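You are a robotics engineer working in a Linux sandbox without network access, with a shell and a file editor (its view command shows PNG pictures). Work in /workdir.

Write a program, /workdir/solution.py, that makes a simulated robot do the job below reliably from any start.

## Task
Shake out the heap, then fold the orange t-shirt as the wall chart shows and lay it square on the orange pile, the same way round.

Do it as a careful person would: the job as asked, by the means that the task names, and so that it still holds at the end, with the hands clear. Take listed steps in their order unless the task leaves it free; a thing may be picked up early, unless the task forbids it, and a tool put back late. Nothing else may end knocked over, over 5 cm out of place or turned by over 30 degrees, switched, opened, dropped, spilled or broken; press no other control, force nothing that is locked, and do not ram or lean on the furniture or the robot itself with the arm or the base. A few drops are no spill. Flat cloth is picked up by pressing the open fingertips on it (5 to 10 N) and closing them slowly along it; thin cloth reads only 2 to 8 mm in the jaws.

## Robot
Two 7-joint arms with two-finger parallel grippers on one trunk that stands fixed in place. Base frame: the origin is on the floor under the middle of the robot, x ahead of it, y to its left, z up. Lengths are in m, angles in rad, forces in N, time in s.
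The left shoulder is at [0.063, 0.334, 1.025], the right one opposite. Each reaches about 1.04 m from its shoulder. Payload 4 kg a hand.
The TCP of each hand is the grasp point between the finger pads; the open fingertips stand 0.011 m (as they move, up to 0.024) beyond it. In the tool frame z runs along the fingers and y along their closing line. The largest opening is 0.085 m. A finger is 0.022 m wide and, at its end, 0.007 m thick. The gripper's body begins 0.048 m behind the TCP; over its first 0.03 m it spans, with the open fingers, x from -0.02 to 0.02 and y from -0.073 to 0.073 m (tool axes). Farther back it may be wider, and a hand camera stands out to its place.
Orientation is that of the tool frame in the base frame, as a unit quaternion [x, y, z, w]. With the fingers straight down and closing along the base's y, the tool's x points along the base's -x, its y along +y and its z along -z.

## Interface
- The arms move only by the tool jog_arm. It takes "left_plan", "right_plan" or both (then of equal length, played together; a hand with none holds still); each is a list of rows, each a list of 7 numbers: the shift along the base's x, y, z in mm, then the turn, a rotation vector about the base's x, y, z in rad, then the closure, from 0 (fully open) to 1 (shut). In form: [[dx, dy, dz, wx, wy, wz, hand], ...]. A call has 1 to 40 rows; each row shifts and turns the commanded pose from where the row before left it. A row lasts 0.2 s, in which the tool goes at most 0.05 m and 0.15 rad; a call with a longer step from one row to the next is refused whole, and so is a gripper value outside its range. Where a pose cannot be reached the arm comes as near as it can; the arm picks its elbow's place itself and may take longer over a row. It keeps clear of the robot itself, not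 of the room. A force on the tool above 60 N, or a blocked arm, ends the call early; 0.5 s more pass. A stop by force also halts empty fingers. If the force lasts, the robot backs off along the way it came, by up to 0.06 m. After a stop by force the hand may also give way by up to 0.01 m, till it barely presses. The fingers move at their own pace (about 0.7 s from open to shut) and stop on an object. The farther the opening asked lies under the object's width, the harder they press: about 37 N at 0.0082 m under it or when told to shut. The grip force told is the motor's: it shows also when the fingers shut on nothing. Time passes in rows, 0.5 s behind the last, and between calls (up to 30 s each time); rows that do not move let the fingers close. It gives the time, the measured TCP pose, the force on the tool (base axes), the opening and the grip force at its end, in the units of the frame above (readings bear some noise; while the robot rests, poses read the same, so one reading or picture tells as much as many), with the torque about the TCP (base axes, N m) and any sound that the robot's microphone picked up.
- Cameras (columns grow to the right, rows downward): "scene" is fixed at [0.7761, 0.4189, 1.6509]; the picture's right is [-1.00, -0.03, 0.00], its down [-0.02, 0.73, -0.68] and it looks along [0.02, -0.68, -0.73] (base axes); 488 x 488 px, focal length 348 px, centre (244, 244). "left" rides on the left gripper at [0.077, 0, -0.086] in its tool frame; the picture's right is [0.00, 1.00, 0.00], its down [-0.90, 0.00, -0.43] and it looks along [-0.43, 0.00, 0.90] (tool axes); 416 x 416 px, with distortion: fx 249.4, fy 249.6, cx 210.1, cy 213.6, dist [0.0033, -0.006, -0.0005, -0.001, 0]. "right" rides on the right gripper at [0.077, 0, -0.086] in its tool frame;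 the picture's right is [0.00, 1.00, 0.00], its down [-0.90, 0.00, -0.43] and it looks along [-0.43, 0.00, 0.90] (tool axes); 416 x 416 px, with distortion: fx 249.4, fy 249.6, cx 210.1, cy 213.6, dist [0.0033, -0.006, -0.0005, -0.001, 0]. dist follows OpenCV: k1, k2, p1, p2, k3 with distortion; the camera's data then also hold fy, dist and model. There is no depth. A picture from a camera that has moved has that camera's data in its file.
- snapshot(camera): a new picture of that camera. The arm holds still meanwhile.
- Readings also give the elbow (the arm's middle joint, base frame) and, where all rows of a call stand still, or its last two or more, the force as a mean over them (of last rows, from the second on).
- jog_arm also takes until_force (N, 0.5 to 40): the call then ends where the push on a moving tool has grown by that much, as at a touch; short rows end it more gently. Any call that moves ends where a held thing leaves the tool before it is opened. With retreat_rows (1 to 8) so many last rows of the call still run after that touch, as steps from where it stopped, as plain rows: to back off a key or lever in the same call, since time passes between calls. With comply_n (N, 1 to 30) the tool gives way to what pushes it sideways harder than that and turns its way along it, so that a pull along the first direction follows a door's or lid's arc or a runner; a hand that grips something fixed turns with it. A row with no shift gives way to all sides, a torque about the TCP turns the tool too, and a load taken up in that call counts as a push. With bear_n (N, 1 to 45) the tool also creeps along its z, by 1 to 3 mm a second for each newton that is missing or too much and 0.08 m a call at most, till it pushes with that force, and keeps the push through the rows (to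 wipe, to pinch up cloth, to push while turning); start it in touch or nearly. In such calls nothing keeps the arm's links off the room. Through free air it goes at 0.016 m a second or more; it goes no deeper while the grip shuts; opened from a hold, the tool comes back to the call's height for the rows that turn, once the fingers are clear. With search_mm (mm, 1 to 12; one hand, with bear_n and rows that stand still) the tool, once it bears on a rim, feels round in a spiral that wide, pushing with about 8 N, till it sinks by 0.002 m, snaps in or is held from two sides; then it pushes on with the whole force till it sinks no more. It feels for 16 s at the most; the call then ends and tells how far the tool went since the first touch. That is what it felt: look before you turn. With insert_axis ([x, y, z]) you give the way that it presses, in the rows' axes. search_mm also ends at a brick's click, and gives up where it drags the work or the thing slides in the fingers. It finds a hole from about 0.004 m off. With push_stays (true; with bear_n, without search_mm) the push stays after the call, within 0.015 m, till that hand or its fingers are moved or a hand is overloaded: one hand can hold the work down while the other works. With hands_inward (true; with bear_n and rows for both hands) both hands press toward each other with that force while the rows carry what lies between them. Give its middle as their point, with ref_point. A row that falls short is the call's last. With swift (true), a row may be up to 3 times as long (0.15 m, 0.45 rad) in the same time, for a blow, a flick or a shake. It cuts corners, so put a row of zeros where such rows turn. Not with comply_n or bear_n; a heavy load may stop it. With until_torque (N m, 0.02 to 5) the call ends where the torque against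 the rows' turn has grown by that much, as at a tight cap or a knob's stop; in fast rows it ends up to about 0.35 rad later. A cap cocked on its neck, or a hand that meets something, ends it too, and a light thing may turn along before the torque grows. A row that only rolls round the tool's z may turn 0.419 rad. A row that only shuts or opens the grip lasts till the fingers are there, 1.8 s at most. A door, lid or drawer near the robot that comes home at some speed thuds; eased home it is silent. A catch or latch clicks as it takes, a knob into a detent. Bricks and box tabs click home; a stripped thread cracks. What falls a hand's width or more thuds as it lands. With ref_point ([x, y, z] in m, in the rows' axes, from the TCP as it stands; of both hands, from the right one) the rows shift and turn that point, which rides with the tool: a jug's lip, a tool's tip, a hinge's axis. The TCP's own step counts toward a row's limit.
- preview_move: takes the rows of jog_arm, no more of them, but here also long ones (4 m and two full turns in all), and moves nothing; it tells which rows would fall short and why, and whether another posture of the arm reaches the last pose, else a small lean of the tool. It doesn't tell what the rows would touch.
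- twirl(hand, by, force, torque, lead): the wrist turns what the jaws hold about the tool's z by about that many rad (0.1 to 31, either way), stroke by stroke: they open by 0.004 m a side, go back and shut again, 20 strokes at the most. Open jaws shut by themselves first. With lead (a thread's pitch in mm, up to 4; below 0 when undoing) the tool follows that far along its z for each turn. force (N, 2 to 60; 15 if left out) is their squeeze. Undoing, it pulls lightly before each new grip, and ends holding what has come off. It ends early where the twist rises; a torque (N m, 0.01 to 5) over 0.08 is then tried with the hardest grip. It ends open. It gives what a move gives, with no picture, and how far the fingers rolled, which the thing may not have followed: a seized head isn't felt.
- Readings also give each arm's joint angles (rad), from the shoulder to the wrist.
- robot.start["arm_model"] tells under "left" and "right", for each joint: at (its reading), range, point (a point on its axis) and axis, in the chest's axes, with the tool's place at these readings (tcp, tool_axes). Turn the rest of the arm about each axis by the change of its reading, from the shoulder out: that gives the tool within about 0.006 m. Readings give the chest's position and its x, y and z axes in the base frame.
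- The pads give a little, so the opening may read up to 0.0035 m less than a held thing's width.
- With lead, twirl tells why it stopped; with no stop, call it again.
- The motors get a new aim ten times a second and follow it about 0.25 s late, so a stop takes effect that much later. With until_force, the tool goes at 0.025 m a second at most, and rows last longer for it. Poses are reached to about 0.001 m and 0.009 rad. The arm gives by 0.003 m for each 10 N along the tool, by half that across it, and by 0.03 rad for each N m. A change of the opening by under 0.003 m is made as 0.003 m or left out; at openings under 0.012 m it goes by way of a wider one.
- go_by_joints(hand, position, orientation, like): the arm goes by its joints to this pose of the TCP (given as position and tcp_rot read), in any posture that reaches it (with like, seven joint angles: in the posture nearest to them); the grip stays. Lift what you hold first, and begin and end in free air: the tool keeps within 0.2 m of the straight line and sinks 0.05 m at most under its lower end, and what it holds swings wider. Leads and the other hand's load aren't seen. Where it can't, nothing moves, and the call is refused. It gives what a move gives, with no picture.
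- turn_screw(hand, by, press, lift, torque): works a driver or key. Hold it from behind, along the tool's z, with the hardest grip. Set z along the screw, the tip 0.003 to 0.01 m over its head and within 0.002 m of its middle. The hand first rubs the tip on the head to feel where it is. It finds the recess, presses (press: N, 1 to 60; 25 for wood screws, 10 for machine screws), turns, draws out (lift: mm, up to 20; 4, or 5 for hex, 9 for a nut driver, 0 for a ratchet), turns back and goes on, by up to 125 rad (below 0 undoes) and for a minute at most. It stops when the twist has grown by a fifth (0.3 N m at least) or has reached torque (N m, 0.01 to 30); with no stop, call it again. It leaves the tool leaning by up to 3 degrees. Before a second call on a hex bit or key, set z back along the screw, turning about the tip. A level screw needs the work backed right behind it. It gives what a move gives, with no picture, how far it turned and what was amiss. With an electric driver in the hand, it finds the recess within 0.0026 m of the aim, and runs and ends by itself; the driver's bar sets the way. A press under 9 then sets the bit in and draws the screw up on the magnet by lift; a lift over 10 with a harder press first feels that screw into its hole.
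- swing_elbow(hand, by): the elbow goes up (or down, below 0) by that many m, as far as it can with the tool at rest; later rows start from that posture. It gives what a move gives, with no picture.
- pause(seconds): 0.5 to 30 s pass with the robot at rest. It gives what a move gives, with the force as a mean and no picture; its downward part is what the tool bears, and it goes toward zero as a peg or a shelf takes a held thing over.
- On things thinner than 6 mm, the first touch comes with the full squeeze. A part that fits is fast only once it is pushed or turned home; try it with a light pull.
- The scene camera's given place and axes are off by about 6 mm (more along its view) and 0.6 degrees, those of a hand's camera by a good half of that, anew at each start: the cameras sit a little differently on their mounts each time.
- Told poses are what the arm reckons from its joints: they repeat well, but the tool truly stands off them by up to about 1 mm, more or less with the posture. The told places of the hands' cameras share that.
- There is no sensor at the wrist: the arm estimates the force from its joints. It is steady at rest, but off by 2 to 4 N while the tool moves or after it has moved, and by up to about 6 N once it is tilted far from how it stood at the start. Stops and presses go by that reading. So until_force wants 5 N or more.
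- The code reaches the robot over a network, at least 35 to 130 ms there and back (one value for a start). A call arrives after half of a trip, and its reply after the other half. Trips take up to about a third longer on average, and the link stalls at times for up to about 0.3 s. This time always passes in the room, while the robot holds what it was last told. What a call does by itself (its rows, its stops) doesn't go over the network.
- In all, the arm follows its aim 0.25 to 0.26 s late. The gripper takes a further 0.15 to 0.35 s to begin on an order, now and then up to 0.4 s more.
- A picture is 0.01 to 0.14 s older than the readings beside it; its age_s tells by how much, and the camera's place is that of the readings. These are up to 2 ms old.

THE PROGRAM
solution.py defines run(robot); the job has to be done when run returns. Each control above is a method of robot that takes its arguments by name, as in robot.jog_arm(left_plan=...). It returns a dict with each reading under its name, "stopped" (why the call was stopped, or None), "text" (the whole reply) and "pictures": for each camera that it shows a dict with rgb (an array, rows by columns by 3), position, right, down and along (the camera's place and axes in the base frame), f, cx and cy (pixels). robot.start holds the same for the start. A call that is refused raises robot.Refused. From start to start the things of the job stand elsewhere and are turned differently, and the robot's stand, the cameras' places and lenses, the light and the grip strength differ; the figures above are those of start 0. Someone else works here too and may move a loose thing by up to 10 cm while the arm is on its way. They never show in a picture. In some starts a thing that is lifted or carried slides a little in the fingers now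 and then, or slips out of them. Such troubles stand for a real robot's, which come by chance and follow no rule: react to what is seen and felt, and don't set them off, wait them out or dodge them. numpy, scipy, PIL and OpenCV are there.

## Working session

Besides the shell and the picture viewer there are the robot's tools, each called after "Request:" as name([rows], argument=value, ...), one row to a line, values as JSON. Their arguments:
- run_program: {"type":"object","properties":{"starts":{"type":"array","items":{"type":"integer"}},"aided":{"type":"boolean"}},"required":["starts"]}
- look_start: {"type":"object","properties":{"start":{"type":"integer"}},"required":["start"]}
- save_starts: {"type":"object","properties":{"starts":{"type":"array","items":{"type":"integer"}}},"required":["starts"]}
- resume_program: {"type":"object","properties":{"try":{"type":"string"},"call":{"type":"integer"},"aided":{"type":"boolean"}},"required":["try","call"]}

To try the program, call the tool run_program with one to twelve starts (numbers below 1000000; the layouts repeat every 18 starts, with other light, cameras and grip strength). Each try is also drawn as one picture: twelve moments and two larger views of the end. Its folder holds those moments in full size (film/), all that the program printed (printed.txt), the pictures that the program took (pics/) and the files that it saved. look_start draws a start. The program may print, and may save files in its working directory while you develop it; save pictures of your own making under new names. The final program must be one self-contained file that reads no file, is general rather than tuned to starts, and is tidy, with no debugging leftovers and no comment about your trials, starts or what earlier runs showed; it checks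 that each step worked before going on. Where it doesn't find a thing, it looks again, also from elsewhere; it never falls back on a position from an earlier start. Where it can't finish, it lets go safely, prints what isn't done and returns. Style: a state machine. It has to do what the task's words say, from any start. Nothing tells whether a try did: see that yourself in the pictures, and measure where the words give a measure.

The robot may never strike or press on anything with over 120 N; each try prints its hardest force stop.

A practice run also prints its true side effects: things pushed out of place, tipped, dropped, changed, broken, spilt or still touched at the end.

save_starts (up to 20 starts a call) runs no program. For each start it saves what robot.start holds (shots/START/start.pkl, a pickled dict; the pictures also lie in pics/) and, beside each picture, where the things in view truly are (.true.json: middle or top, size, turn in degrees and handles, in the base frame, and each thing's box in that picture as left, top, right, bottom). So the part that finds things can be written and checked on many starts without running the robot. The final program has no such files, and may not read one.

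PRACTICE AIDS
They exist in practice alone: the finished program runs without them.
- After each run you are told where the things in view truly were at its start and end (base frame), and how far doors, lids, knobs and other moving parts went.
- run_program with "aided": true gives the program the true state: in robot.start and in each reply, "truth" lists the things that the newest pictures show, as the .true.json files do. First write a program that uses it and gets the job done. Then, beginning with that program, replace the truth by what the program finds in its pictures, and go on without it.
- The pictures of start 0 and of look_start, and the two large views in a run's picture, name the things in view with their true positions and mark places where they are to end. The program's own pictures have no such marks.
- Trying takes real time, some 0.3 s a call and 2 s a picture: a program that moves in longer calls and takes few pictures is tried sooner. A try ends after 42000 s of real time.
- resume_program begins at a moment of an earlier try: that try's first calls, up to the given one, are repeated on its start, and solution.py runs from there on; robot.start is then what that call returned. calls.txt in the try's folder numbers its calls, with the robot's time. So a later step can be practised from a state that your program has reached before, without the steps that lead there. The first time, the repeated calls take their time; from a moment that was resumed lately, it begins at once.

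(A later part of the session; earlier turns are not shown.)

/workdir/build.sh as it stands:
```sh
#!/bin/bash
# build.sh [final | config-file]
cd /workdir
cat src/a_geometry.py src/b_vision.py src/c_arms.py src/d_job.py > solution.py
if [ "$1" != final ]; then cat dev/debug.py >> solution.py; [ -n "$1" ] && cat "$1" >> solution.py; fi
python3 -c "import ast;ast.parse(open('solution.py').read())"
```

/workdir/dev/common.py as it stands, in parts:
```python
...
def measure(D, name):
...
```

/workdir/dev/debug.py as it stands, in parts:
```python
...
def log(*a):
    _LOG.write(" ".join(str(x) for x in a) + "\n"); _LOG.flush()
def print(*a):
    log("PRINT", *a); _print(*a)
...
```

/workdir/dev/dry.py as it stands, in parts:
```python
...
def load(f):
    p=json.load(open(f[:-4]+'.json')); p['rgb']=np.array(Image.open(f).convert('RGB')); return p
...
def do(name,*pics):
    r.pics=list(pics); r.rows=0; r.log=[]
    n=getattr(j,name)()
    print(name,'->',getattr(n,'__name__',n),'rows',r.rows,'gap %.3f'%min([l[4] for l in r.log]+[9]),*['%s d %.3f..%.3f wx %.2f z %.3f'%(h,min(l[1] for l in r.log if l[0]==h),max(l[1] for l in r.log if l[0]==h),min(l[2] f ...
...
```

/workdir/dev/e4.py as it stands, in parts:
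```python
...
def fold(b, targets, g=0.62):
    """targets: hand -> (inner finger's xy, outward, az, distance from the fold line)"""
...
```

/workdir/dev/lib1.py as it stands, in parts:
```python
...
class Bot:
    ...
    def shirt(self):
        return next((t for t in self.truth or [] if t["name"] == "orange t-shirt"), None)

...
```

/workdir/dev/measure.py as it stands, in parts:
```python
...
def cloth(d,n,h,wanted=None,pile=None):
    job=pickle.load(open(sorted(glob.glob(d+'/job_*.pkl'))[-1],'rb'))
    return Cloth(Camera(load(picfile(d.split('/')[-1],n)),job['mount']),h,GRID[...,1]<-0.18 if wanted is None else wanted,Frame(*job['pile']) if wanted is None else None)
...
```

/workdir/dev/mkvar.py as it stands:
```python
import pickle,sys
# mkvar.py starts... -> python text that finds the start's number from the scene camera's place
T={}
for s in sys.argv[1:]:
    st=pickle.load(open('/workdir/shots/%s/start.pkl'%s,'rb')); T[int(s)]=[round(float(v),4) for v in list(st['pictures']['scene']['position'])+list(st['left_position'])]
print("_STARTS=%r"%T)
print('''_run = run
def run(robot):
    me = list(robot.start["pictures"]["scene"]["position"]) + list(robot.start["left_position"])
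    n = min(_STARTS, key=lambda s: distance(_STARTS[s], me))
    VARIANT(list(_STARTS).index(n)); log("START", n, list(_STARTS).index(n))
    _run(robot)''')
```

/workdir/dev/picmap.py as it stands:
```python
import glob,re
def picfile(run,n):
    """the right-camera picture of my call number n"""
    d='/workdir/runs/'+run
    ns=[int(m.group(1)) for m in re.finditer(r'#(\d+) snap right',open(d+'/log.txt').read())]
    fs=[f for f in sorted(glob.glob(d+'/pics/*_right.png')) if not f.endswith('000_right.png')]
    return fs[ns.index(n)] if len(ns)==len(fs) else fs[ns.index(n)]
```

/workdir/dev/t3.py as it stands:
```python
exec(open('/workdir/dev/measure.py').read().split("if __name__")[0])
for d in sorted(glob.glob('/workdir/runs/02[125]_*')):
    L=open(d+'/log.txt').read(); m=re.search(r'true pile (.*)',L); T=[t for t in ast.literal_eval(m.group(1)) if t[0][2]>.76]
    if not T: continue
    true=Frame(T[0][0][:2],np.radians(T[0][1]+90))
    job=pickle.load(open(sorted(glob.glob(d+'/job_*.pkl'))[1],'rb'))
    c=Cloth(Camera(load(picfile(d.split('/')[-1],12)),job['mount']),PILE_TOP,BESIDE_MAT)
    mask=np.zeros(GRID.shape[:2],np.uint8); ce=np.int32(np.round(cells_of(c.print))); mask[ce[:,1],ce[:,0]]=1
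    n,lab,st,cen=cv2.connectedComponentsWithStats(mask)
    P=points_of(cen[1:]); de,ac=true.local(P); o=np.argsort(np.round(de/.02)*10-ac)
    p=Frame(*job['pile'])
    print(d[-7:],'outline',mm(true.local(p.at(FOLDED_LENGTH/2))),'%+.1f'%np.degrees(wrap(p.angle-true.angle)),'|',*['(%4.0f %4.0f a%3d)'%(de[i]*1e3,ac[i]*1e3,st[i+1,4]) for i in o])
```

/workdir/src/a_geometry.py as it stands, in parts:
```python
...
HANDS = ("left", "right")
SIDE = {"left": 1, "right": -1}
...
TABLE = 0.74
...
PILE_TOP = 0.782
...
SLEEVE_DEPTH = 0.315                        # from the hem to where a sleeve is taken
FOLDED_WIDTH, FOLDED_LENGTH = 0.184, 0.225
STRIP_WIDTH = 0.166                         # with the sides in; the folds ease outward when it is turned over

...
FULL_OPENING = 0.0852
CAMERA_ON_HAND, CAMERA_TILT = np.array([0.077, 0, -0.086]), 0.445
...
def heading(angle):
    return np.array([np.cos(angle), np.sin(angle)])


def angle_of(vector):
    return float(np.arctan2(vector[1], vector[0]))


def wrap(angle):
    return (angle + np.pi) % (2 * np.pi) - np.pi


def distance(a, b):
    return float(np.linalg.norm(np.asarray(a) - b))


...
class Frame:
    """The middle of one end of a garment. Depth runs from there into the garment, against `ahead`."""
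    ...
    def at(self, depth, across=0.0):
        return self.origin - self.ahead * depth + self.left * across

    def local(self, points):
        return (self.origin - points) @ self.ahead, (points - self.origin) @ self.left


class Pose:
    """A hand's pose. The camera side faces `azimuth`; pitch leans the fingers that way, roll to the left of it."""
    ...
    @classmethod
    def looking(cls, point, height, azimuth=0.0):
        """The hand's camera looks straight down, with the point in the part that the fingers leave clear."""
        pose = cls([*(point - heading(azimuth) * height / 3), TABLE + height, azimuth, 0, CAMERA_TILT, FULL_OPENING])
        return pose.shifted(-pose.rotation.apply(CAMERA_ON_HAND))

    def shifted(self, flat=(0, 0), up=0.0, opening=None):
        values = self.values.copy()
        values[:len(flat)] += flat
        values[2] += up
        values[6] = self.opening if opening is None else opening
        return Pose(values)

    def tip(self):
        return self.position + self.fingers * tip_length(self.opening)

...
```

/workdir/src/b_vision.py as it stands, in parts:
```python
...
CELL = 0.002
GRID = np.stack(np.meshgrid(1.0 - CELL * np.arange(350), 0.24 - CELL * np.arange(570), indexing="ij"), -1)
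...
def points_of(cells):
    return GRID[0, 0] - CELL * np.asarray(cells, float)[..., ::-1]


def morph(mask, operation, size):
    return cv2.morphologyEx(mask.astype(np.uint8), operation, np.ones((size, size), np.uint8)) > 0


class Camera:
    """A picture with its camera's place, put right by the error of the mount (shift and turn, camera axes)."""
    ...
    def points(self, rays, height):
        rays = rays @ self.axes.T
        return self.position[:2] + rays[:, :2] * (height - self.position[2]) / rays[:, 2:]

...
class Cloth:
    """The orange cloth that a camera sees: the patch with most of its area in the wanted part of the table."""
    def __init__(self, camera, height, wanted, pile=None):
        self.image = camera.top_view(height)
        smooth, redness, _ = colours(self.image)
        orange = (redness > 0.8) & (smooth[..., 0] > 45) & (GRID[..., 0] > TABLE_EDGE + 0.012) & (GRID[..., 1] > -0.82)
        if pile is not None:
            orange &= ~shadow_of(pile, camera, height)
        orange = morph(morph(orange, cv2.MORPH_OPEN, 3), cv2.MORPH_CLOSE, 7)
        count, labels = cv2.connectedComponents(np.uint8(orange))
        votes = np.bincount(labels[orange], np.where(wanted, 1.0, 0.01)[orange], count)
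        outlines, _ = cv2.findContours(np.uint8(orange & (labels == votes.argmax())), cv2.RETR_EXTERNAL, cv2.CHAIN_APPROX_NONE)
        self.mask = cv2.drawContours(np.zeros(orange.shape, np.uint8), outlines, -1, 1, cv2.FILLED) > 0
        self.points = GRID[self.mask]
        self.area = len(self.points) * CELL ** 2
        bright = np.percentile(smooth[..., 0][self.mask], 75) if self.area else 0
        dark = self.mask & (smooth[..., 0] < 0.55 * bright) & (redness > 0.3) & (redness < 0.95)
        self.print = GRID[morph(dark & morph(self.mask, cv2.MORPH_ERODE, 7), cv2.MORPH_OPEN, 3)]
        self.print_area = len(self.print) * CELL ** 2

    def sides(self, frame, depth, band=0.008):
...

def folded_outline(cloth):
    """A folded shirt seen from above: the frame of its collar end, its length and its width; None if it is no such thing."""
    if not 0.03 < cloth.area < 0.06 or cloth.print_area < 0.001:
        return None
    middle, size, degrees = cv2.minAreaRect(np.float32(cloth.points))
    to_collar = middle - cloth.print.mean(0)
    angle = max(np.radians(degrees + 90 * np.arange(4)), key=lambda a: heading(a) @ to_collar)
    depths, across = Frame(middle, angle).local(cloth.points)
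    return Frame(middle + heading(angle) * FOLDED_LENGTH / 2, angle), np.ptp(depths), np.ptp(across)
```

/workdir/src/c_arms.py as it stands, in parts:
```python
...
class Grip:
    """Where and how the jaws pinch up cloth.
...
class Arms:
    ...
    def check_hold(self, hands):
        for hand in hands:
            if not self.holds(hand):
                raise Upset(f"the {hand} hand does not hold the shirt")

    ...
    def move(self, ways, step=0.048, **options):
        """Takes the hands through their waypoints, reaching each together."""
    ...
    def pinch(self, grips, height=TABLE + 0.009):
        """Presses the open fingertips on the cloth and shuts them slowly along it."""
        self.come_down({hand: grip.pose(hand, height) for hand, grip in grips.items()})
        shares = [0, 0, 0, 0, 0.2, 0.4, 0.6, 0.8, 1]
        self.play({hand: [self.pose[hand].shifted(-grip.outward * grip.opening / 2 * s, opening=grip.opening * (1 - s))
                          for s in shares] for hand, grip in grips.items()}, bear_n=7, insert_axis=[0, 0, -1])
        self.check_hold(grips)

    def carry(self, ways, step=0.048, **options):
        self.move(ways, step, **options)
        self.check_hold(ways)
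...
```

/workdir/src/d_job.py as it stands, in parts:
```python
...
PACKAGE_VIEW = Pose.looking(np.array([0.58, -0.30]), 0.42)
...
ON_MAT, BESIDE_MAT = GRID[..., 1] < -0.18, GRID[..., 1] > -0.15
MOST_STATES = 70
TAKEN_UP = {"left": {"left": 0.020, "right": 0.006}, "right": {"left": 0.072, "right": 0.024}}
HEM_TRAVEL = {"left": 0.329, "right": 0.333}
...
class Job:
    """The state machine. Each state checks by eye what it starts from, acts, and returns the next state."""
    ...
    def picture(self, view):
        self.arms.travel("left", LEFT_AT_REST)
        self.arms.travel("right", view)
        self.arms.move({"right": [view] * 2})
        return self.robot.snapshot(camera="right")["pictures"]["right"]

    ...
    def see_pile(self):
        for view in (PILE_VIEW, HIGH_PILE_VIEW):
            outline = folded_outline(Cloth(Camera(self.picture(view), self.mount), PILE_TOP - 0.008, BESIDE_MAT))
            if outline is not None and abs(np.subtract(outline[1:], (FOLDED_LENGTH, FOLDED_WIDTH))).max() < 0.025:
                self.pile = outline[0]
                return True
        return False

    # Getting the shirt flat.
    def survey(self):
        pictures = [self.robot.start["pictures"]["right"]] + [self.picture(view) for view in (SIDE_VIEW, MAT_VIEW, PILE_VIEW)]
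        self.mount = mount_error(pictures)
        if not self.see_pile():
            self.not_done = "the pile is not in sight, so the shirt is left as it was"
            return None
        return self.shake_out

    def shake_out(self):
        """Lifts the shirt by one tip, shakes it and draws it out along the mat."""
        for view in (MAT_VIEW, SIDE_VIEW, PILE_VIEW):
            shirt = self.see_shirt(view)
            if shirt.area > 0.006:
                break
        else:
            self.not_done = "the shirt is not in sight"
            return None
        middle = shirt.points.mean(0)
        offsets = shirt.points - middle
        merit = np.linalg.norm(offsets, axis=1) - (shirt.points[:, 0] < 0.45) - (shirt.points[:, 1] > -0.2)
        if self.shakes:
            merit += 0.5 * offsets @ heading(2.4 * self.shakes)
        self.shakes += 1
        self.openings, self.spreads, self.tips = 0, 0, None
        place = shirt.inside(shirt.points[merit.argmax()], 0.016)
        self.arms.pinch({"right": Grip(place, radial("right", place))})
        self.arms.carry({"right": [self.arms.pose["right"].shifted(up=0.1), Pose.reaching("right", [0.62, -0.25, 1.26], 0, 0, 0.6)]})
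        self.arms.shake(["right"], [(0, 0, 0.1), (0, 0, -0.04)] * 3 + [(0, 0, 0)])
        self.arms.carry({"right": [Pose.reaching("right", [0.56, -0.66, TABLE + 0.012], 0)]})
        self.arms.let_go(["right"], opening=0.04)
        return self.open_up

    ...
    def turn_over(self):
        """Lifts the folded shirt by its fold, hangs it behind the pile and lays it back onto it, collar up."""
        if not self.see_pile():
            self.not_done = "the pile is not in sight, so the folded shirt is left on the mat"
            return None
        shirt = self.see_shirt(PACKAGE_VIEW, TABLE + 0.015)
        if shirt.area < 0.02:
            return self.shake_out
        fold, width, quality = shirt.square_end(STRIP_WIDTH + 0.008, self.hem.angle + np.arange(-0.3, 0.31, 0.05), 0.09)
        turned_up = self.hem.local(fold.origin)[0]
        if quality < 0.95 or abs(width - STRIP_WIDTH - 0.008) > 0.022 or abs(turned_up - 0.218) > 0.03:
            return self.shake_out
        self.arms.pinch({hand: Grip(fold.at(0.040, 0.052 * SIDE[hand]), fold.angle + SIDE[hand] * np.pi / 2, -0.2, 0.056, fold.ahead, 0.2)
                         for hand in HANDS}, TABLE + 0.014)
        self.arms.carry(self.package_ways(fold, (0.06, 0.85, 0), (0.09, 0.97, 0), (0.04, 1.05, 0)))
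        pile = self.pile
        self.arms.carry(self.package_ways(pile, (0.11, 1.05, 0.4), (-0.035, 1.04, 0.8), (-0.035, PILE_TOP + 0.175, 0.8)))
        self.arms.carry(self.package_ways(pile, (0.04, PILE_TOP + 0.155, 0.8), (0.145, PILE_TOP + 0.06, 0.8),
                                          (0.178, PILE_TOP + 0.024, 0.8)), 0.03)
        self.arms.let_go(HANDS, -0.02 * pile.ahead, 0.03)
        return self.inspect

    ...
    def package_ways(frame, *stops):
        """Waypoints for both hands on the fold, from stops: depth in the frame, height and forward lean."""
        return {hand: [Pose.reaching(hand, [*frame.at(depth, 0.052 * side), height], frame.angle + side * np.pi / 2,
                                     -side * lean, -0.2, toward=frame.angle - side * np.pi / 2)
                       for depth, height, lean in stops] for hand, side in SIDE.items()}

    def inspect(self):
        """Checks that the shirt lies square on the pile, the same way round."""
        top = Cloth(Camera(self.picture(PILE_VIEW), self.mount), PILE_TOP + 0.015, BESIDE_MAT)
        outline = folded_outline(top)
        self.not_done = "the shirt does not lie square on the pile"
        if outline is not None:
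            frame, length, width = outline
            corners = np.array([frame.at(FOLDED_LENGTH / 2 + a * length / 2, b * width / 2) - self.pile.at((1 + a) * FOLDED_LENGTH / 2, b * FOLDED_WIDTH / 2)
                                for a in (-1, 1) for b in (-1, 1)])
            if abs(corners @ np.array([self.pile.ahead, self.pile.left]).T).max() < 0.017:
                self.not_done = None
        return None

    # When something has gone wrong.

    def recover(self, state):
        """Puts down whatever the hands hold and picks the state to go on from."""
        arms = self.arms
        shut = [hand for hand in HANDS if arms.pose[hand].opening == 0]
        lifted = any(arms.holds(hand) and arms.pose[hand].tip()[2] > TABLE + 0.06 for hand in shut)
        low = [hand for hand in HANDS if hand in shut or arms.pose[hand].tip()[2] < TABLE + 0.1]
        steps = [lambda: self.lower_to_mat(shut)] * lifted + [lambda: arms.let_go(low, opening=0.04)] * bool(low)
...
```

```bash
cd /workdir && cat dev/offline.py; sed -i 's/BESIDE_MAT/GRID[...,1]>-0.15/' dev/t3.py; python3 dev/t3.py
```

```text
import json,glob,re,ast,sys,time
from PIL import Image
exec(open('/workdir/src/a_geometry.py').read()+open('/workdir/src/b_vision.py').read())
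def load(f):
    p=json.load(open(f[:-4]+'.json')); p['rgb']=np.array(Image.open(f).convert('RGB')); return p
def truth_pile(s):
    T=json.load(open(glob.glob('/workdir/shots/%d/pics/*scene.true.json'%(s%18))[0])); T=T if isinstance(T,list) else T.get('things',T)
    t=[t for t in T if t['name'].startswith('folded')][0]; a=np.radians(t['yaw']+90)
    return Frame(np.array(t['centre'][:2])+heading(a)*0.1125,a)
def draw(c,pts=(),frame=None,text=''):
    im=c.image.copy()
    cs,_=cv2.findContours(np.uint8(c.mask),cv2.RETR_EXTERNAL,cv2.CHAIN_APPROX_NONE); cv2.drawContours(im,cs,-1,(255,255,255),1)
    for p in cells_of(c.print).round().astype(int): im[p[1],p[0]]=(0,0,255)
    for p in pts: cv2.circle(im,tuple(int(round(v)) for v in cells_of(np.asarray(p)[:2])),3,(0,255,255),-1)
    if frame: cv2.line(im,*[tuple(int(round(v)) for v in cells_of(frame.at(0,a))) for a in (-.15,.15)],(255,0,255),1)
    cv2.putText(im,text,(185,75),0,0.5,(255,255,255),1)
    return im
def sheet(ims,cols,name='m.png',crop=(60,325,180,500),scale=1):
    ims=[cv2.resize(i[crop[0]:crop[1],crop[2]:crop[3]],None,fx=scale,fy=scale,interpolation=cv2.INTER_AREA) for i in ims]
    while len(ims)%cols: ims.append(ims[0]*0)
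    Image.fromarray(np.vstack([np.hstack(ims[i:i+cols]) for i in range(0,len(ims),cols)])).save(name)
start30 outline    4    2 +0.1 | (  38   42 a145) (  38  -37 a132) (  93   55 a 84) ( 100    3 a 73) (  93  -51 a 99)
start31 outline    3    2 -0.5 | (  37   40 a162) (  37  -40 a140) (  92   54 a 79) (  91  -54 a 95)
start32 outline    1    3 -0.1 | (  36   42 a173) (  36  -39 a142) (  67    0 a  9) (  90  -54 a 82) (  91   56 a 86) (  98   -7 a 43)
start34 outline    1    2 -0.2 | (  36   41 a147) (  37  -38 a136) (  92   53 a 78) (  97    2 a 48) (  91  -53 a 91)
start35 outline    2    3 -0.8 | (  37   42 a156) (  37  -38 a134) (  90  -53 a 78) (  92   55 a 78)
start36 outline    1    1 -0.3 | (  37   40 a164) (  37  -39 a139) (  67    0 a  9) (  92   54 a 82) (  91  -53 a 94)
start37 outline    7    1 +0.6 | (  40   41 a160) (  40  -39 a138) (  71    1 a  9) (  95   53 a105) ( 101    1 a 39) (  95  -52 a109)
start38 outline    2    2 -0.4 | (  37   41 a151) (  37  -39 a129) (  92   55 a 79) (  98   12 a 19) (  96   -6 a 21) (  92  -52 a 98)
start39 outline    1    4 -1.0 | (  35   41 a157) (  35  -38 a145) (  88  -53 a 89) (  91   53 a 81)
start41 outline    1    2 -0.0 | (  37   42 a157) (  37  -38 a149) (  68    3 a  9) (  91   55 a 81) (  91  -52 a103)
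start42 outline    1    2 +0.6 | (  37   42 a158) (  37  -38 a143) (  91   55 a 69) (  98   11 a 19) (  91  -52 a 91)
start43 outline    3    2 -0.3 | (  37   40 a156) (  37  -40 a134) (  92   53 a 83) (  97   -9 a 32) (  90  -55 a 86)
start44 outline    2    2 -0.6 | (  37   40 a165) (  37  -40 a147) (  92   53 a 82) (  91  -54 a104)
start45 outline    1    5 -0.7 | (  36   43 a162) (  36  -38 a143) (  66    2 a  9) (  90  -54 a 75) (  91   57 a 85)
start46 outline    3    2 -0.1 | (  38   40 a162) (  37  -39 a144) (  68    1 a  9) (  90  -55 a 80) (  92   54 a 82)
start47 outline    4    2 -1.3 | (  38   40 a162) (  39  -40 a138) (  70   -0 a  9) (  93   54 a 92) (  92  -54 a 93)
start48 outline    3    2 +0.2 | (  37   41 a152) (  38  -38 a140) (  93   54 a 87) (  99    2 a 75) (  93  -51 a106)
start49 outline    3    3 +0.1 | (  37   41 a160) (  36  -39 a131) (  92   55 a 81) (  97   -4 a 45) (  90  -53 a 99)
start50 outline    2    2 -1.1 | (  37   40 a167) (  37  -40 a138) (  67   -2 a  9) (  91   54 a 85) (  90  -55 a 81)
start51 outline    2    3 -0.4 | (  36   42 a152) (  36  -37 a139) (  92   54 a 91) (  96    4 a 56) (  90  -51 a109)
start52 outline    1    2 +0.1 | (  37   41 a155) (  37  -38 a141) (  90  -54 a 80) (  92   55 a 76) (  96   -1 a 41)
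start53 outline    2    1 -0.3 | (  37   41 a162) (  37  -39 a142) (  91   55 a 87) (  91  -53 a 88)
tart103 outline    2    2 -0.7 | (  37   40 a161) (  36  -40 a135) (  88  -58 a 56) (  90   56 a 71)
tart107 outline    3    3 -1.2 | (  37   41 a155) (  37  -38 a137) (  93   55 a 78) (  97    1 a 55) (  92  -52 a 92)
start57 outline    2    2 -1.0 | (  37   40 a165) (  37  -39 a148) (  67    0 a  9) (  89  -54 a 80) (  92   54 a 92)
start67 outline    3    2 -0.5 | (  37   40 a156) (  36  -39 a133) (  92   54 a 77) (  90  -54 a 90)
start71 outline    2    3 -0.7 | (  37   42 a156) (  37  -38 a140) (  90  -53 a 68) (  92   55 a 76)
start73 outline    4    3 +0.5 | (  38   42 a164) (  38  -38 a143) (  94   54 a103) ( 100    3 a 99) (  94  -50 a125)
start75 outline    1    4 -1.0 | (  36   43 a149) (  36  -37 a134) (  89  -52 a 77) (  91   55 a 75) (  96    1 a 61)
start85 outline    3    2 -0.3 | (  38   39 a165) (  38  -39 a136) (  68   -2 a  9) (  92   55 a 76) (  90  -57 a 71)
start89 outline    2    3 -0.8 | (  37   41 a162) (  37  -38 a138) (  68    1 a  9) (  90  -54 a 80) (  91   56 a 86)
start91 outline    5    2 +0.6 | (  39   42 a159) (  38  -38 a139) (  96   54 a100) ( 101    1 a 93) (  95  -50 a124)
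start93 outline   -0    3 -1.0 | (  35   42 a161) (  35  -39 a146) (  89  -53 a 89) (  90   56 a 92) (  96    1 a 70)
```

```bash
cd /workdir && cat > dev/ed.py <<'E'
def sub(f,a,b,n=1):
    s=open(f).read(); assert s.count(a)>=1,(f,a); assert n==0 or s.count(a)==n,(f,a,s.count(a)); open(f,'w').write(s.replace(a,b))
A,B,C,D=('/workdir/src/'+n for n in ('a_geometry.py','b_vision.py','c_arms.py','d_job.py'))
E
python3 - <<'E'
exec(open('/workdir/dev/ed.py').read())
sub(A,"STRIP_WIDTH = 0.166 ","EYE_DEPTH, EYE_SPACING = 0.1495, 0.08      # of the printed face, from the collar end of a folded shirt\nSTRIP_WIDTH = 0.166 ")
sub(B,'''        self.print = GRID[morph(dark & morph(self.mask, cv2.MORPH_ERODE, 7), cv2.MORPH_OPEN, 3)]
        self.print_area = len(self.print) * CELL ** 2
''','''        self.print_mask = morph(dark & morph(self.mask, cv2.MORPH_ERODE, 7), cv2.MORPH_OPEN, 3)
        self.print = GRID[self.print_mask]
        self.print_area = len(self.print) * CELL ** 2
''')
s=open(B).read()
s+='''

def face_frame(cloth, slack=0.006):
    """The frame of the topmost folded shirt, from the eyes and mouth of its print; None where no whole face shows."""
    _, _, stats, middles = cv2.connectedComponentsWithStats(np.uint8(cloth.print_mask))
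    eyes = points_of(middles[abs(stats[:, cv2.CC_STAT_AREA] * CELL ** 2 - 0.00062) < 0.0003])
    faces = []
    for left, right in itertools.permutations(eyes[eyes[:, 1] > -0.24], 2):
        frame = Frame((left + right) / 2, angle_of(left - right) - np.pi / 2)
        depths, across = frame.local(cloth.print)
        mouth = min(np.count_nonzero((abs(depths - 0.054) < 0.02) & (abs(across - side) < 0.025)) for side in (-0.054, 0.054))
        if abs(distance(left, right) - EYE_SPACING) < slack and mouth * CELL ** 2 > 0.0001:
            faces.append((mouth, Frame(frame.at(-EYE_DEPTH, -0.001), frame.angle)))
    return max(faces, key=lambda face: face[0])[1] if faces else None
'''
open(B,'w').write(s)
E
cat > dev/t3.py <<'E'
exec(open('/workdir/dev/measure.py').read().split("if __name__")[0])
R=[]
for d in sorted(glob.glob('/workdir/runs/02[125]_*')):
    L=open(d+'/log.txt').read(); m=re.search(r'true pile (.*)',L); T=[t for t in ast.literal_eval(m.group(1)) if t[0][2]>.76]
    job=pickle.load(open(sorted(glob.glob(d+'/job_*.pkl'))[1],'rb'))
    if not T: continue
    true=Frame(T[0][0][:2],np.radians(T[0][1]+90))
    fs=[load(f) for f in sorted(glob.glob(d+'/pics/*_right.png'))]; fs=[p for p in fs if p['position'][1]>-.2 and p['along'][2]<-.9]
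    out=[]
    for p in fs[:-1]:
        f=face_frame(Cloth(Camera(p,job['mount']),PILE_TOP,GRID[...,1]>-0.15))
        if f is None: out.append('NONE'); continue
        e=[*(np.array(true.local(f.at(FOLDED_LENGTH/2)))*1e3),np.degrees(wrap(f.angle-true.angle))]; R.append(e)
        if abs(np.array(e)).max()>3.5: out.append(np.round(e,1))
    if out: print(d[-12:],len(fs),out)
R=np.array(R); print(len(R),np.median(R,0).round(2),R.std(0).round(2))
d='/workdir/runs/025_start55'; job=pickle.load(open(sorted(glob.glob(d+'/job_*.pkl'))[1],'rb'))
for n in ('054','057','083','086','135','262','265'):
    f=face_frame(Cloth(Camera(load(d+'/pics/%s_right.png'%n),job['mount']),PILE_TOP,GRID[...,1]>-0.15)); print(n,f and (f.at(.1125).round(3),round(np.degrees(f.angle),1)))
E
python3 dev/t3.py
```

```text
160 [-0.13  0.4   0.1 ] [0.85 0.89 0.31]
054 None
057 None
083 (array([0.74 , 0.003]), np.float64(15.5))
086 (array([0.741, 0.002]), np.float64(16.0))
135 (array([0.74 , 0.003]), np.float64(15.7))
262 (array([0.74 , 0.003]), np.float64(15.3))
265 (array([0.741, 0.002]), np.float64(15.8))
```

```bash
cd /workdir && python3 - <<'E'
exec(open('/workdir/dev/ed.py').read())
sub(A,'''    def looking(cls, point, height, azimuth=0.0):
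        """The hand's camera looks straight down, with the point in the part that the fingers leave clear."""
        pose = cls([*(point - heading(azimuth) * height / 3), TABLE + height, azimuth, 0, CAMERA_TILT, FULL_OPENING])
''','''    def looking(cls, point, height, azimuth=0.0, lead=1 / 3):
        """The hand's camera looks straight down, with the point ahead of it, where the fingers leave more room."""
        pose = cls([*(point - heading(azimuth) * height * lead), TABLE + height, azimuth, 0, CAMERA_TILT, FULL_OPENING])
''')
sub(C,'''insert_axis=[0, 0, -1])
        self.check_hold(grips)
''','''insert_axis=[0, 0, -1])
        if max(map(self.width, grips)) > 0.006:
            self.move({hand: [self.pose[hand].shifted(up=0.002)] * 3 for hand in grips})
        self.check_hold(grips)
''')
sub(D,'''            outline = folded_outline(Cloth(Camera(self.picture(view), self.mount), PILE_TOP - 0.008, BESIDE_MAT))
            if outline is not None and abs(np.subtract(outline[1:], (FOLDED_LENGTH, FOLDED_WIDTH))).max() < 0.025:
                self.pile = outline[0]
                return True
        return False
''','''            face = face_frame(Cloth(Camera(self.picture(view), self.mount), PILE_TOP, BESIDE_MAT))
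            if face is not None:
                self.pile = face
                return True
        return False

    def near_pile(self, points, margin):
        depths, across = self.pile.local(np.asarray(points))
        return (abs(depths - FOLDED_LENGTH / 2) < FOLDED_LENGTH / 2 + margin) & (abs(across) < FOLDED_WIDTH / 2 + margin)
''')
sub(D,'''> 0.97:
            return self.shake_out
''','''> 0.97 or self.near_pile(places, 0.05).any():
            return self.shake_out
''')
sub(D,"- (shirt.points[:, 1] > -0.2)","- 2 * self.near_pile(shirt.points, 0.07)")
sub(D,'''Grip(fold.at(0.040, 0.052 * SIDE[hand]), fold''','''Grip(fold.at(0.040, FOLD_GRIP[hand]), fold''')
sub(D,'''        pile = self.pile
''','''        pile = Frame(self.pile.at(-0.002, -0.011), self.pile.angle - 0.035)
''')
sub(D,'''frame.at(depth, 0.052 * side), height], frame.angle + side * np.pi / 2,
                                     -side * lean, -0.2,''','''frame.at(depth, FOLD_GRIP[hand]), height], frame.angle + side * np.pi / 2,
                                     -side * lean, HANG_PITCH[hand],''')
sub(D,'"left": {"left": 0.020, "right": 0.006}, "right": {"left": 0.072, "right": 0.024}}','"left": {"left": 0.014, "right": -0.016}, "right": {"left": 0.072, "right": 0.010}}\nFOLD_GRIP = {"left": 0.052, "right": -0.052}\nHANG_PITCH = {"left": -0.2, "right": -0.2}')
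s=open(D).read()
a=s.index('    def inspect(self):'); b=s.index('    # When something has gone wrong.')
s=s[:a]+'''    def inspect(self):
        """Checks that the shirt lies square on the pile, the same way round."""
        view = Pose.looking(self.pile.at(FOLDED_LENGTH / 2), 0.5, 0.3, lead=0)
        camera = Camera(self.picture(view), self.mount)
        face = face_frame(Cloth(camera, PILE_TOP + 0.028, BESIDE_MAT), 0.012)
        depths, across = self.pile.local(Cloth(camera, PILE_TOP + 0.015, BESIDE_MAT).points)
        beyond = np.array([-depths.min(), depths.max() - FOLDED_LENGTH, across.max() - FOLDED_WIDTH / 2, -across.min() - FOLDED_WIDTH / 2])
        self.not_done = "the shirt does not lie square on the pile"
        if face is not None:
            offset = np.array(self.pile.local(face.at(EYE_DEPTH))) - (EYE_DEPTH, 0)
            turn = wrap(face.angle - self.pile.angle)
            if beyond.max() < 0.017 and abs(offset).max() < 0.025 and abs(turn) < 0.15:
                self.not_done = None
        return None

'''+s[b:]
open(D,'w').write(s)
s=open(B).read()
a=s.index('def folded_outline('); b=s.index('def face_frame(')
open(B,'w').write(s[:a]+s[b:])
sub(A,"FOLDED_WIDTH, FOLDED_LENGTH = 0.184, 0.225","FOLDED_WIDTH, FOLDED_LENGTH = 0.186, 0.225")
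E
cat > dev/cfg.py <<'E'
PEEK = {"turn_over": ["left"]}
_seen = []
def STOP(name, job, spy, real):
    _seen.append(name)
    return name == "swap_sleeves" or _seen.count("shake_out") > 1 or _seen.count("open_up") > 2
def VARIANT(i):
    v = i // 3
    if v == 1: HANG_PITCH["left"] = -0.6
    if v == 2: FOLD_GRIP["left"] = 0.066
    if v == 3: FOLD_GRIP.update(left=0.036, right=-0.066)
E
python3 dev/mkvar.py 55 57 67 71 73 75 85 89 91 93 103 107 >> dev/cfg.py; ./build.sh dev/cfg.py
cat > dev/dry2.py <<'E'
exec(open('/workdir/dev/dry.py').read().split("if __name__")[0]); exec(open('dev/picmap.py').read())
import glob
def pic(run,n): return picfile(run,n).split('runs/')[1][:-10]
j.see_pile=lambda:True; j.hem=Frame((.78,-.28),0)
for P in ((.701,.025,3),(.66,-.031,-25),(.581,0,4),(.659,-.035,24),(.688,.003,-18)):
  for hp,fg in ((-.2,.052),(-.6,.052)):
    HANG_PITCH['left']=hp
    a=np.radians(P[2]); j.pile=Frame(np.array(P[:2])+heading(a)*.1125,a)
    j.picture(PACKAGE_VIEW) if 0 else None
    do('turn_over',pic('025_start57',101))
  do('inspect',pic('025_start57',122))
E
python3 dev/dry2.py
```

```text
turn_over -> inspect rows 54 gap 0.150 left d 0.368..0.726 wx 0.35 z 0.776 right d 0.371..0.654 wx 0.27 z 0.776
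turn_over -> inspect rows 55 gap 0.152 left d 0.342..0.726 wx 0.36 z 0.776 right d 0.371..0.654 wx 0.27 z 0.776
inspect -> None rows 2 gap 0.379 left d 0.402..0.402 wx 0.36 z 1.000 right d 0.688..0.688 wx 0.54 z 1.129
turn_over -> inspect rows 54 gap 0.150 left d 0.376..0.726 wx 0.41 z 0.776 right d 0.371..0.594 wx 0.27 z 0.776
turn_over -> inspect rows 54 gap 0.152 left d 0.402..0.726 wx 0.36 z 0.776 right d 0.371..0.594 wx 0.27 z 0.776
inspect -> None rows 2 gap 0.312 left d 0.402..0.402 wx 0.36 z 1.000 right d 0.636..0.636 wx 0.50 z 1.129
turn_over -> inspect rows 53 gap 0.150 left d 0.303..0.726 wx 0.23 z 0.776 right d 0.282..0.581 wx 0.24 z 0.776
turn_over -> inspect rows 54 gap 0.152 left d 0.235..0.726 wx 0.27 z 0.776 right d 0.282..0.581 wx 0.24 z 0.776
inspect -> None rows 2 gap 0.344 left d 0.402..0.402 wx 0.36 z 1.000 right d 0.598..0.598 wx 0.42 z 1.129
turn_over -> inspect rows 53 gap 0.150 left d 0.464..0.726 wx 0.29 z 0.776 right d 0.348..0.637 wx 0.27 z 0.776
turn_over -> inspect rows 54 gap 0.152 left d 0.337..0.726 wx 0.28 z 0.776 right d 0.348..0.637 wx 0.27 z 0.776
inspect -> None rows 2 gap 0.407 left d 0.402..0.402 wx 0.36 z 1.000 right d 0.633..0.633 wx 0.50 z 1.129
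turn_over -> inspect rows 54 gap 0.150 left d 0.374..0.726 wx 0.40 z 0.776 right d 0.371..0.627 wx 0.27 z 0.776
turn_over -> inspect rows 55 gap 0.152 left d 0.402..0.726 wx 0.36 z 0.776 right d 0.371..0.627 wx 0.27 z 0.776
inspect -> None rows 2 gap 0.311 left d 0.402..0.402 wx 0.36 z 1.000 right d 0.669..0.669 wx 0.53 z 1.129
```

```bash
cd /workdir && python3 - <<'E'
exec(open('/workdir/dev/dry.py').read().split("if __name__")[0])
for x,y in ((.558,-.28),(.558,-.30),(.565,-.32)):
    fold=Frame((x,y),0)
    for hand in HANDS:
        p=Grip(fold.at(0.040, FOLD_GRIP[hand]), fold.angle + SIDE[hand] * np.pi / 2, -0.2, 0.056, fold.ahead, 0.2).pose(hand,TABLE+.014)
        print(hand,p.values.round(3),p.tip().round(3),[w.pitch.round(2) for w in Job.package_ways(fold, (0.06, 0.85, 0), (0.09, 0.97, 0), (0.04, 1.05, 0))[hand]])
E
grep -h "= turn_over" runs/025_*/log.txt | grep -o "fold=F([^)]*)"
```

```text
left [ 0.55  -0.226  0.776  1.571  0.2   -0.34   0.056] [ 0.546 -0.233  0.758] [np.float64(-0.2), np.float64(-0.2), np.float64(-0.4)]
right [ 0.55  -0.332  0.776 -1.571 -0.2   -0.2    0.056] [ 0.546 -0.328  0.756] [np.float64(-0.2), np.float64(-0.2), np.float64(-0.2)]
left [ 0.55  -0.245  0.777  1.571  0.2   -0.4    0.056] [ 0.546 -0.253  0.758] [np.float64(-0.2), np.float64(-0.2), np.float64(-0.46)]
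right [ 0.55  -0.352  0.776 -1.571 -0.2   -0.2    0.056] [ 0.546 -0.348  0.756] [np.float64(-0.2), np.float64(-0.2), np.float64(-0.2)]
left [ 0.557 -0.264  0.777  1.571  0.2   -0.48   0.056] [ 0.553 -0.273  0.759] [np.float64(-0.2), np.float64(-0.28), np.float64(-0.52)]
right [ 0.557 -0.372  0.776 -1.571 -0.2   -0.2    0.056] [ 0.553 -0.368  0.756] [np.float64(-0.2), np.float64(-0.2), np.float64(-0.2)]
fold=F(0.565 -0.296 -5deg)
fold=F(0.565 -0.299 -5deg)
fold=F(0.554 -0.287 2deg)
fold=F(0.559 -0.296 -5deg)
fold=F(0.554 -0.297 -4deg)
fold=F(0.560 -0.288 -1deg)
fold=F(0.555 -0.297 -2deg)
fold=F(0.565 -0.296 -3deg)
fold=F(0.553 -0.297 -3deg)
fold=F(0.553 -0.278 1deg)
fold=F(0.553 -0.286 -1deg)
```

```bash
cd /workdir && python3 - <<'E'
s=open('dev/cfg.py').read()
a=s.index('    if v == 1'); b=s.index('_STARTS=')
s=s[:a]+'''    HANG_PITCH.update(left=(-0.42, -0.6, -0.6, -0.42)[v], right=(-0.2, -0.2, -0.38, -0.2)[v])
    if v == 3: FOLD_GRIP.update(left=0.040, right=-0.062)
'''+s[b:]
open('dev/cfg.py','w').write(s)
E
./build.sh dev/cfg.py
```

```text
(no output)
```

Request:
run_program(starts=[55,57,67,71,73,75,85,89,91,93,103,107], aided=true)

```text
start 55: the program ran to its end; ended at 345 s after 121 calls; force stops 0; side effects: none; picture: runs/026_start55/film.png
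truly, at the start (base frame, m): orange t-shirt middle [0.521, -0.337, 0.775], its own corners (two of the hem, then the upper outer ends) [[0.528, -0.293, 0.741], [0.548, -0.343, 0.742], [0.531, -0.453, 0.741], [0.463, -0.297, 0.741]], the middle of its top edge [0.52, -0.367, 0.796], 18% lying open; folded orange t-shirt middle [0.701, 0.025, 0.771], turned -87.0 degrees; folded orange t-shirt middle [0.712, 0.031, 0.75], turned -89.0 degrees
truly, at the end (base frame, m): orange t-shirt middle [0.703, 0.025, 0.795], its own corners (two of the hem, then the upper outer ends) [[0.804, 0.1, 0.79], [0.813, -0.053, 0.786], [0.719, 0.012, 0.787], [0.764, 0.08, 0.797]], the middle of its top edge [0.801, 0.022, 0.786], 27% lying open; folded orange t-shirt middle [0.701, 0.025, 0.771], turned -87.0 degrees; folded orange t-shirt middle [0.712, 0.031, 0.75], turned -89.0 degrees
Not done: the shirt does not lie square on the pile.

start 57: the program ran to its end; ended at 334 s after 121 calls; force stops 0; side effects: none; picture: runs/026_start57/film.png
truly, at the start (base frame, m): orange t-shirt middle [0.521, -0.337, 0.775], its own corners (two of the hem, then the upper outer ends) [[0.528, -0.293, 0.741], [0.548, -0.343, 0.742], [0.531, -0.453, 0.741], [0.463, -0.297, 0.741]], the middle of its top edge [0.52, -0.367, 0.796], 18% lying open; folded orange t-shirt middle [0.607, -0.037, 0.771], turned -89.0 degrees; folded orange t-shirt middle [0.617, -0.033, 0.75], turned -92.0 degrees
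truly, at the end (base frame, m): orange t-shirt middle [0.61, -0.042, 0.794], its own corners (two of the hem, then the upper outer ends) [[0.724, 0.01, 0.783], [0.716, -0.111, 0.786], [0.612, -0.019, 0.786], [0.667, -0.039, 0.791]], the middle of its top edge [0.712, -0.052, 0.788], 27% lying open; folded orange t-shirt middle [0.607, -0.037, 0.771], turned -89.0 degrees; folded orange t-shirt middle [0.617, -0.033, 0.75], turned -92.0 degrees
The shirt lies folded on the pile.

start 67: the program ran to its end; ended at 162 s after 61 calls; force stops 0; side effects: none; picture: runs/026_start67/film.png
truly, at the start (base frame, m): orange t-shirt middle [0.521, -0.337, 0.775], its own corners (two of the hem, then the upper outer ends) [[0.528, -0.293, 0.741], [0.548, -0.343, 0.742], [0.531, -0.453, 0.741], [0.463, -0.297, 0.741]], the middle of its top edge [0.52, -0.367, 0.796], 18% lying open; folded orange t-shirt middle [0.66, -0.031, 0.771], turned -115.0 degrees; folded orange t-shirt middle [0.669, -0.026, 0.75], turned -117.0 degrees; pumpkin lid middle [0.686, -0.865, 0.777], turned -90.0 degrees
truly, at the end (base frame, m): orange t-shirt middle [0.521, -0.459, 0.747], its own corners (two of the hem, then the upper outer ends) [[0.608, -0.497, 0.758], [0.45, -0.68, 0.753], [0.711, -0.56, 0.742], [0.425, -0.211, 0.76]], the middle of its top edge [0.613, -0.322, 0.742], 59% lying open
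dev stop before open_up

start 71: the program ran to its end; ended at 352 s after 122 calls; force stops 0; side effects: none; picture: runs/026_start71/film.png
truly, at the start (base frame, m): orange t-shirt middle [0.521, -0.337, 0.775], its own corners (two of the hem, then the upper outer ends) [[0.528, -0.293, 0.741], [0.548, -0.343, 0.742], [0.531, -0.453, 0.741], [0.463, -0.297, 0.741]], the middle of its top edge [0.52, -0.367, 0.796], 18% lying open; folded orange t-shirt middle [0.614, -0.041, 0.771], turned -102.0 degrees; folded orange t-shirt middle [0.623, -0.042, 0.75], turned -105.0 degrees
truly, at the end (base frame, m): orange t-shirt middle [0.613, -0.048, 0.794], its own corners (two of the hem, then the upper outer ends) [[0.731, -0.033, 0.788], [0.711, -0.123, 0.793], [0.636, -0.061, 0.794], [0.672, -0.022, 0.794]], the middle of its top edge [0.714, -0.08, 0.793], 26% lying open; folded orange t-shirt middle [0.614, -0.041, 0.771], turned -102.0 degrees; folded orange t-shirt middle [0.623, -0.042, 0.75], turned -105.0 degrees
The shirt lies folded on the pile.

start 73: the program ran to its end; ended at 394 s after 135 calls; force stops 0; side effects: none; picture: runs/026_start73/film.png
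truly, at the start (base frame, m): orange t-shirt middle [0.521, -0.337, 0.775], its own corners (two of the hem, then the upper outer ends) [[0.528, -0.293, 0.741], [0.548, -0.343, 0.742], [0.531, -0.452, 0.741], [0.463, -0.297, 0.741]], the middle of its top edge [0.521, -0.366, 0.796], 18% lying open; folded orange t-shirt middle [0.701, 0.025, 0.771], turned -87.0 degrees
truly, at the end (base frame, m): orange t-shirt middle [0.697, 0.019, 0.796], its own corners (two of the hem, then the upper outer ends) [[0.813, 0.057, 0.795], [0.815, -0.029, 0.792], [0.709, 0.026, 0.786], [0.738, 0.049, 0.803]], the middle of its top edge [0.798, 0.026, 0.798], 26% lying open; folded orange t-shirt middle [0.701, 0.025, 0.771], turned -87.0 degrees; folded orange t-shirt middle [0.712, 0.031, 0.75], turned -89.0 degrees
The shirt lies folded on the pile.

start 75: the program ran to its end; ended at 397 s after 141 calls; force stops 0; side effects: none; picture: runs/026_start75/film.png
truly, at the start (base frame, m): orange t-shirt middle [0.521, -0.337, 0.775], its own corners (two of the hem, then the upper outer ends) [[0.528, -0.293, 0.741], [0.548, -0.343, 0.742], [0.531, -0.452, 0.741], [0.463, -0.297, 0.741]], the middle of its top edge [0.521, -0.366, 0.796], 18% lying open; folded orange t-shirt middle [0.607, -0.037, 0.771], turned -89.0 degrees; folded orange t-shirt middle [0.617, -0.033, 0.75], turned -92.0 degrees
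truly, at the end (base frame, m): orange t-shirt middle [0.609, -0.045, 0.795], its own corners (two of the hem, then the upper outer ends) [[0.716, -0.009, 0.794], [0.719, -0.084, 0.789], [0.644, -0.057, 0.791], [0.633, -0.052, 0.8]], the middle of its top edge [0.718, -0.051, 0.795], 26% lying open; folded orange t-shirt middle [0.607, -0.037, 0.771], turned -89.0 degrees; folded orange t-shirt middle [0.617, -0.033, 0.75], turned -92.0 degrees
The shirt lies folded on the pile.

start 85: the program ran to its end; ended at 340 s after 120 calls; force stops 0; side effects: none; picture: runs/026_start85/film.png
truly, at the start (base frame, m): orange t-shirt middle [0.521, -0.337, 0.775], its own corners (two of the hem, then the upper outer ends) [[0.528, -0.293, 0.741], [0.548, -0.343, 0.742], [0.531, -0.452, 0.741], [0.463, -0.297, 0.741]], the middle of its top edge [0.521, -0.366, 0.796], 18% lying open; folded orange t-shirt middle [0.66, -0.031, 0.771], turned -115.0 degrees; folded orange t-shirt middle [0.669, -0.026, 0.75], turned -117.0 degrees
truly, at the end (base frame, m): orange t-shirt middle [0.657, -0.037, 0.794], its own corners (two of the hem, then the upper outer ends) [[0.775, -0.046, 0.787], [0.735, -0.129, 0.79], [0.678, -0.031, 0.788], [0.711, -0.055, 0.795]], the middle of its top edge [0.749, -0.092, 0.789], 26% lying open; folded orange t-shirt middle [0.66, -0.031, 0.771], turned -115.0 degrees; folded orange t-shirt middle [0.669, -0.026, 0.75], turned -117.0 degrees
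The shirt lies folded on the pile.

start 89: the program ran to its end; ended at 340 s after 123 calls; force stops 0; side effects: none; picture: runs/026_start89/film.png
truly, at the start (base frame, m): orange t-shirt middle [0.521, -0.337, 0.775], its own corners (two of the hem, then the upper outer ends) [[0.528, -0.293, 0.741], [0.548, -0.343, 0.742], [0.531, -0.452, 0.741], [0.463, -0.297, 0.741]], the middle of its top edge [0.521, -0.366, 0.796], 18% lying open; folded orange t-shirt middle [0.614, -0.041, 0.771], turned -102.0 degrees; folded orange t-shirt middle [0.623, -0.042, 0.75], turned -105.0 degrees; pumpkin lid middle [0.687, -0.865, 0.777], turned -90.0 degrees
truly, at the end (base frame, m): orange t-shirt middle [0.609, -0.043, 0.795], its own corners (two of the hem, then the upper outer ends) [[0.728, -0.043, 0.794], [0.714, -0.125, 0.794], [0.608, -0.042, 0.794], [0.648, -0.014, 0.799]], the middle of its top edge [0.712, -0.066, 0.8], 26% lying open; folded orange t-shirt middle [0.614, -0.041, 0.771], turned -102.0 degrees; folded orange t-shirt middle [0.623, -0.042, 0.75], turned -105.0 degrees
Not done: the shirt does not lie square on the pile.

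start 91: the program ran to its end; ended at 173 s after 61 calls; force stops 0; side effects: none; picture: runs/026_start91/film.png
truly, at the start (base frame, m): orange t-shirt middle [0.521, -0.337, 0.775], its own corners (two of the hem, then the upper outer ends) [[0.528, -0.293, 0.741], [0.548, -0.343, 0.742], [0.531, -0.453, 0.741], [0.463, -0.297, 0.741]], the middle of its top edge [0.52, -0.367, 0.796], 18% lying open
truly, at the end (base frame, m): orange t-shirt middle [0.526, -0.414, 0.747], its own corners (two of the hem, then the upper outer ends) [[0.605, -0.456, 0.772], [0.434, -0.631, 0.756], [0.702, -0.535, 0.744], [0.469, -0.175, 0.758]], the middle of its top edge [0.621, -0.308, 0.748], 57% lying open; folded orange t-shirt middle [0.701, 0.025, 0.771], turned -87.0 degrees; folded orange t-shirt middle [0.712, 0.031, 0.75], turned -89.0 degrees
dev stop before open_up

start 93: the program ran to its end; ended at 382 s after 139 calls; force stops 0; side effects: none; picture: runs/026_start93/film.png
truly, at the start (base frame, m): orange t-shirt middle [0.521, -0.337, 0.775], its own corners (two of the hem, then the upper outer ends) [[0.528, -0.293, 0.741], [0.548, -0.343, 0.742], [0.531, -0.453, 0.741], [0.463, -0.297, 0.741]], the middle of its top edge [0.52, -0.367, 0.796], 18% lying open; folded orange t-shirt middle [0.607, -0.037, 0.771], turned -89.0 degrees; folded orange t-shirt middle [0.617, -0.033, 0.75], turned -92.0 degrees
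truly, at the end (base frame, m): orange t-shirt middle [0.612, -0.042, 0.794], its own corners (two of the hem, then the upper outer ends) [[0.723, 0.002, 0.786], [0.718, -0.098, 0.791], [0.647, -0.037, 0.79], [0.647, -0.059, 0.795]], the middle of its top edge [0.71, -0.031, 0.789], 27% lying open; folded orange t-shirt middle [0.607, -0.037, 0.771], turned -89.0 degrees; folded orange t-shirt middle [0.617, -0.033, 0.75], turned -92.0 degrees
Not done: the shirt does not lie square on the pile.

start 103: the program ran to its end; ended at 337 s after 120 calls; force stops 0; side effects: none; picture: runs/026_start103/film.png
truly, at the start (base frame, m): orange t-shirt middle [0.521, -0.337, 0.775], its own corners (two of the hem, then the upper outer ends) [[0.528, -0.293, 0.741], [0.548, -0.343, 0.742], [0.531, -0.453, 0.741], [0.463, -0.297, 0.741]], the middle of its top edge [0.52, -0.367, 0.796], 18% lying open; folded orange t-shirt middle [0.66, -0.031, 0.771], turned -115.0 degrees; folded orange t-shirt middle [0.669, -0.026, 0.75], turned -117.0 degrees
truly, at the end (base frame, m): orange t-shirt middle [0.655, -0.037, 0.795], its own corners (two of the hem, then the upper outer ends) [[0.794, -0.031, 0.801], [0.722, -0.156, 0.787], [0.667, -0.06, 0.787], [0.7, -0.041, 0.791]], the middle of its top edge [0.743, -0.088, 0.793], 28% lying open; folded orange t-shirt middle [0.66, -0.031, 0.771], turned -115.0 degrees; folded orange t-shirt middle [0.669, -0.026, 0.75], turned -117.0 degrees
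The shirt lies folded on the pile.

start 107: the program ran to its end; ended at 155 s after 61 calls; force stops 0; side effects: none; picture: runs/026_start107/film.png
truly, at the start (base frame, m): orange t-shirt middle [0.521, -0.337, 0.775], its own corners (two of the hem, then the upper outer ends) [[0.528, -0.293, 0.741], [0.548, -0.343, 0.742], [0.531, -0.453, 0.741], [0.463, -0.297, 0.741]], the middle of its top edge [0.52, -0.367, 0.796], 18% lying open; folded orange t-shirt middle [0.614, -0.041, 0.771], turned -102.0 degrees; folded orange t-shirt middle [0.623, -0.042, 0.75], turned -105.0 degrees; pumpkin lid middle [0.686, -0.865, 0.777], turned -90.0 degrees
truly, at the end (base frame, m): orange t-shirt middle [0.493, -0.331, 0.752], its own corners (two of the hem, then the upper outer ends) [[0.646, -0.18, 0.761], [0.464, -0.231, 0.768], [0.467, -0.544, 0.754], [0.518, -0.166, 0.749]], the middle of its top edge [0.494, -0.346, 0.75], 38% lying open; folded orange t-shirt middle [0.614, -0.041, 0.771], turned -102.0 degrees
dev stop before shake_out
```

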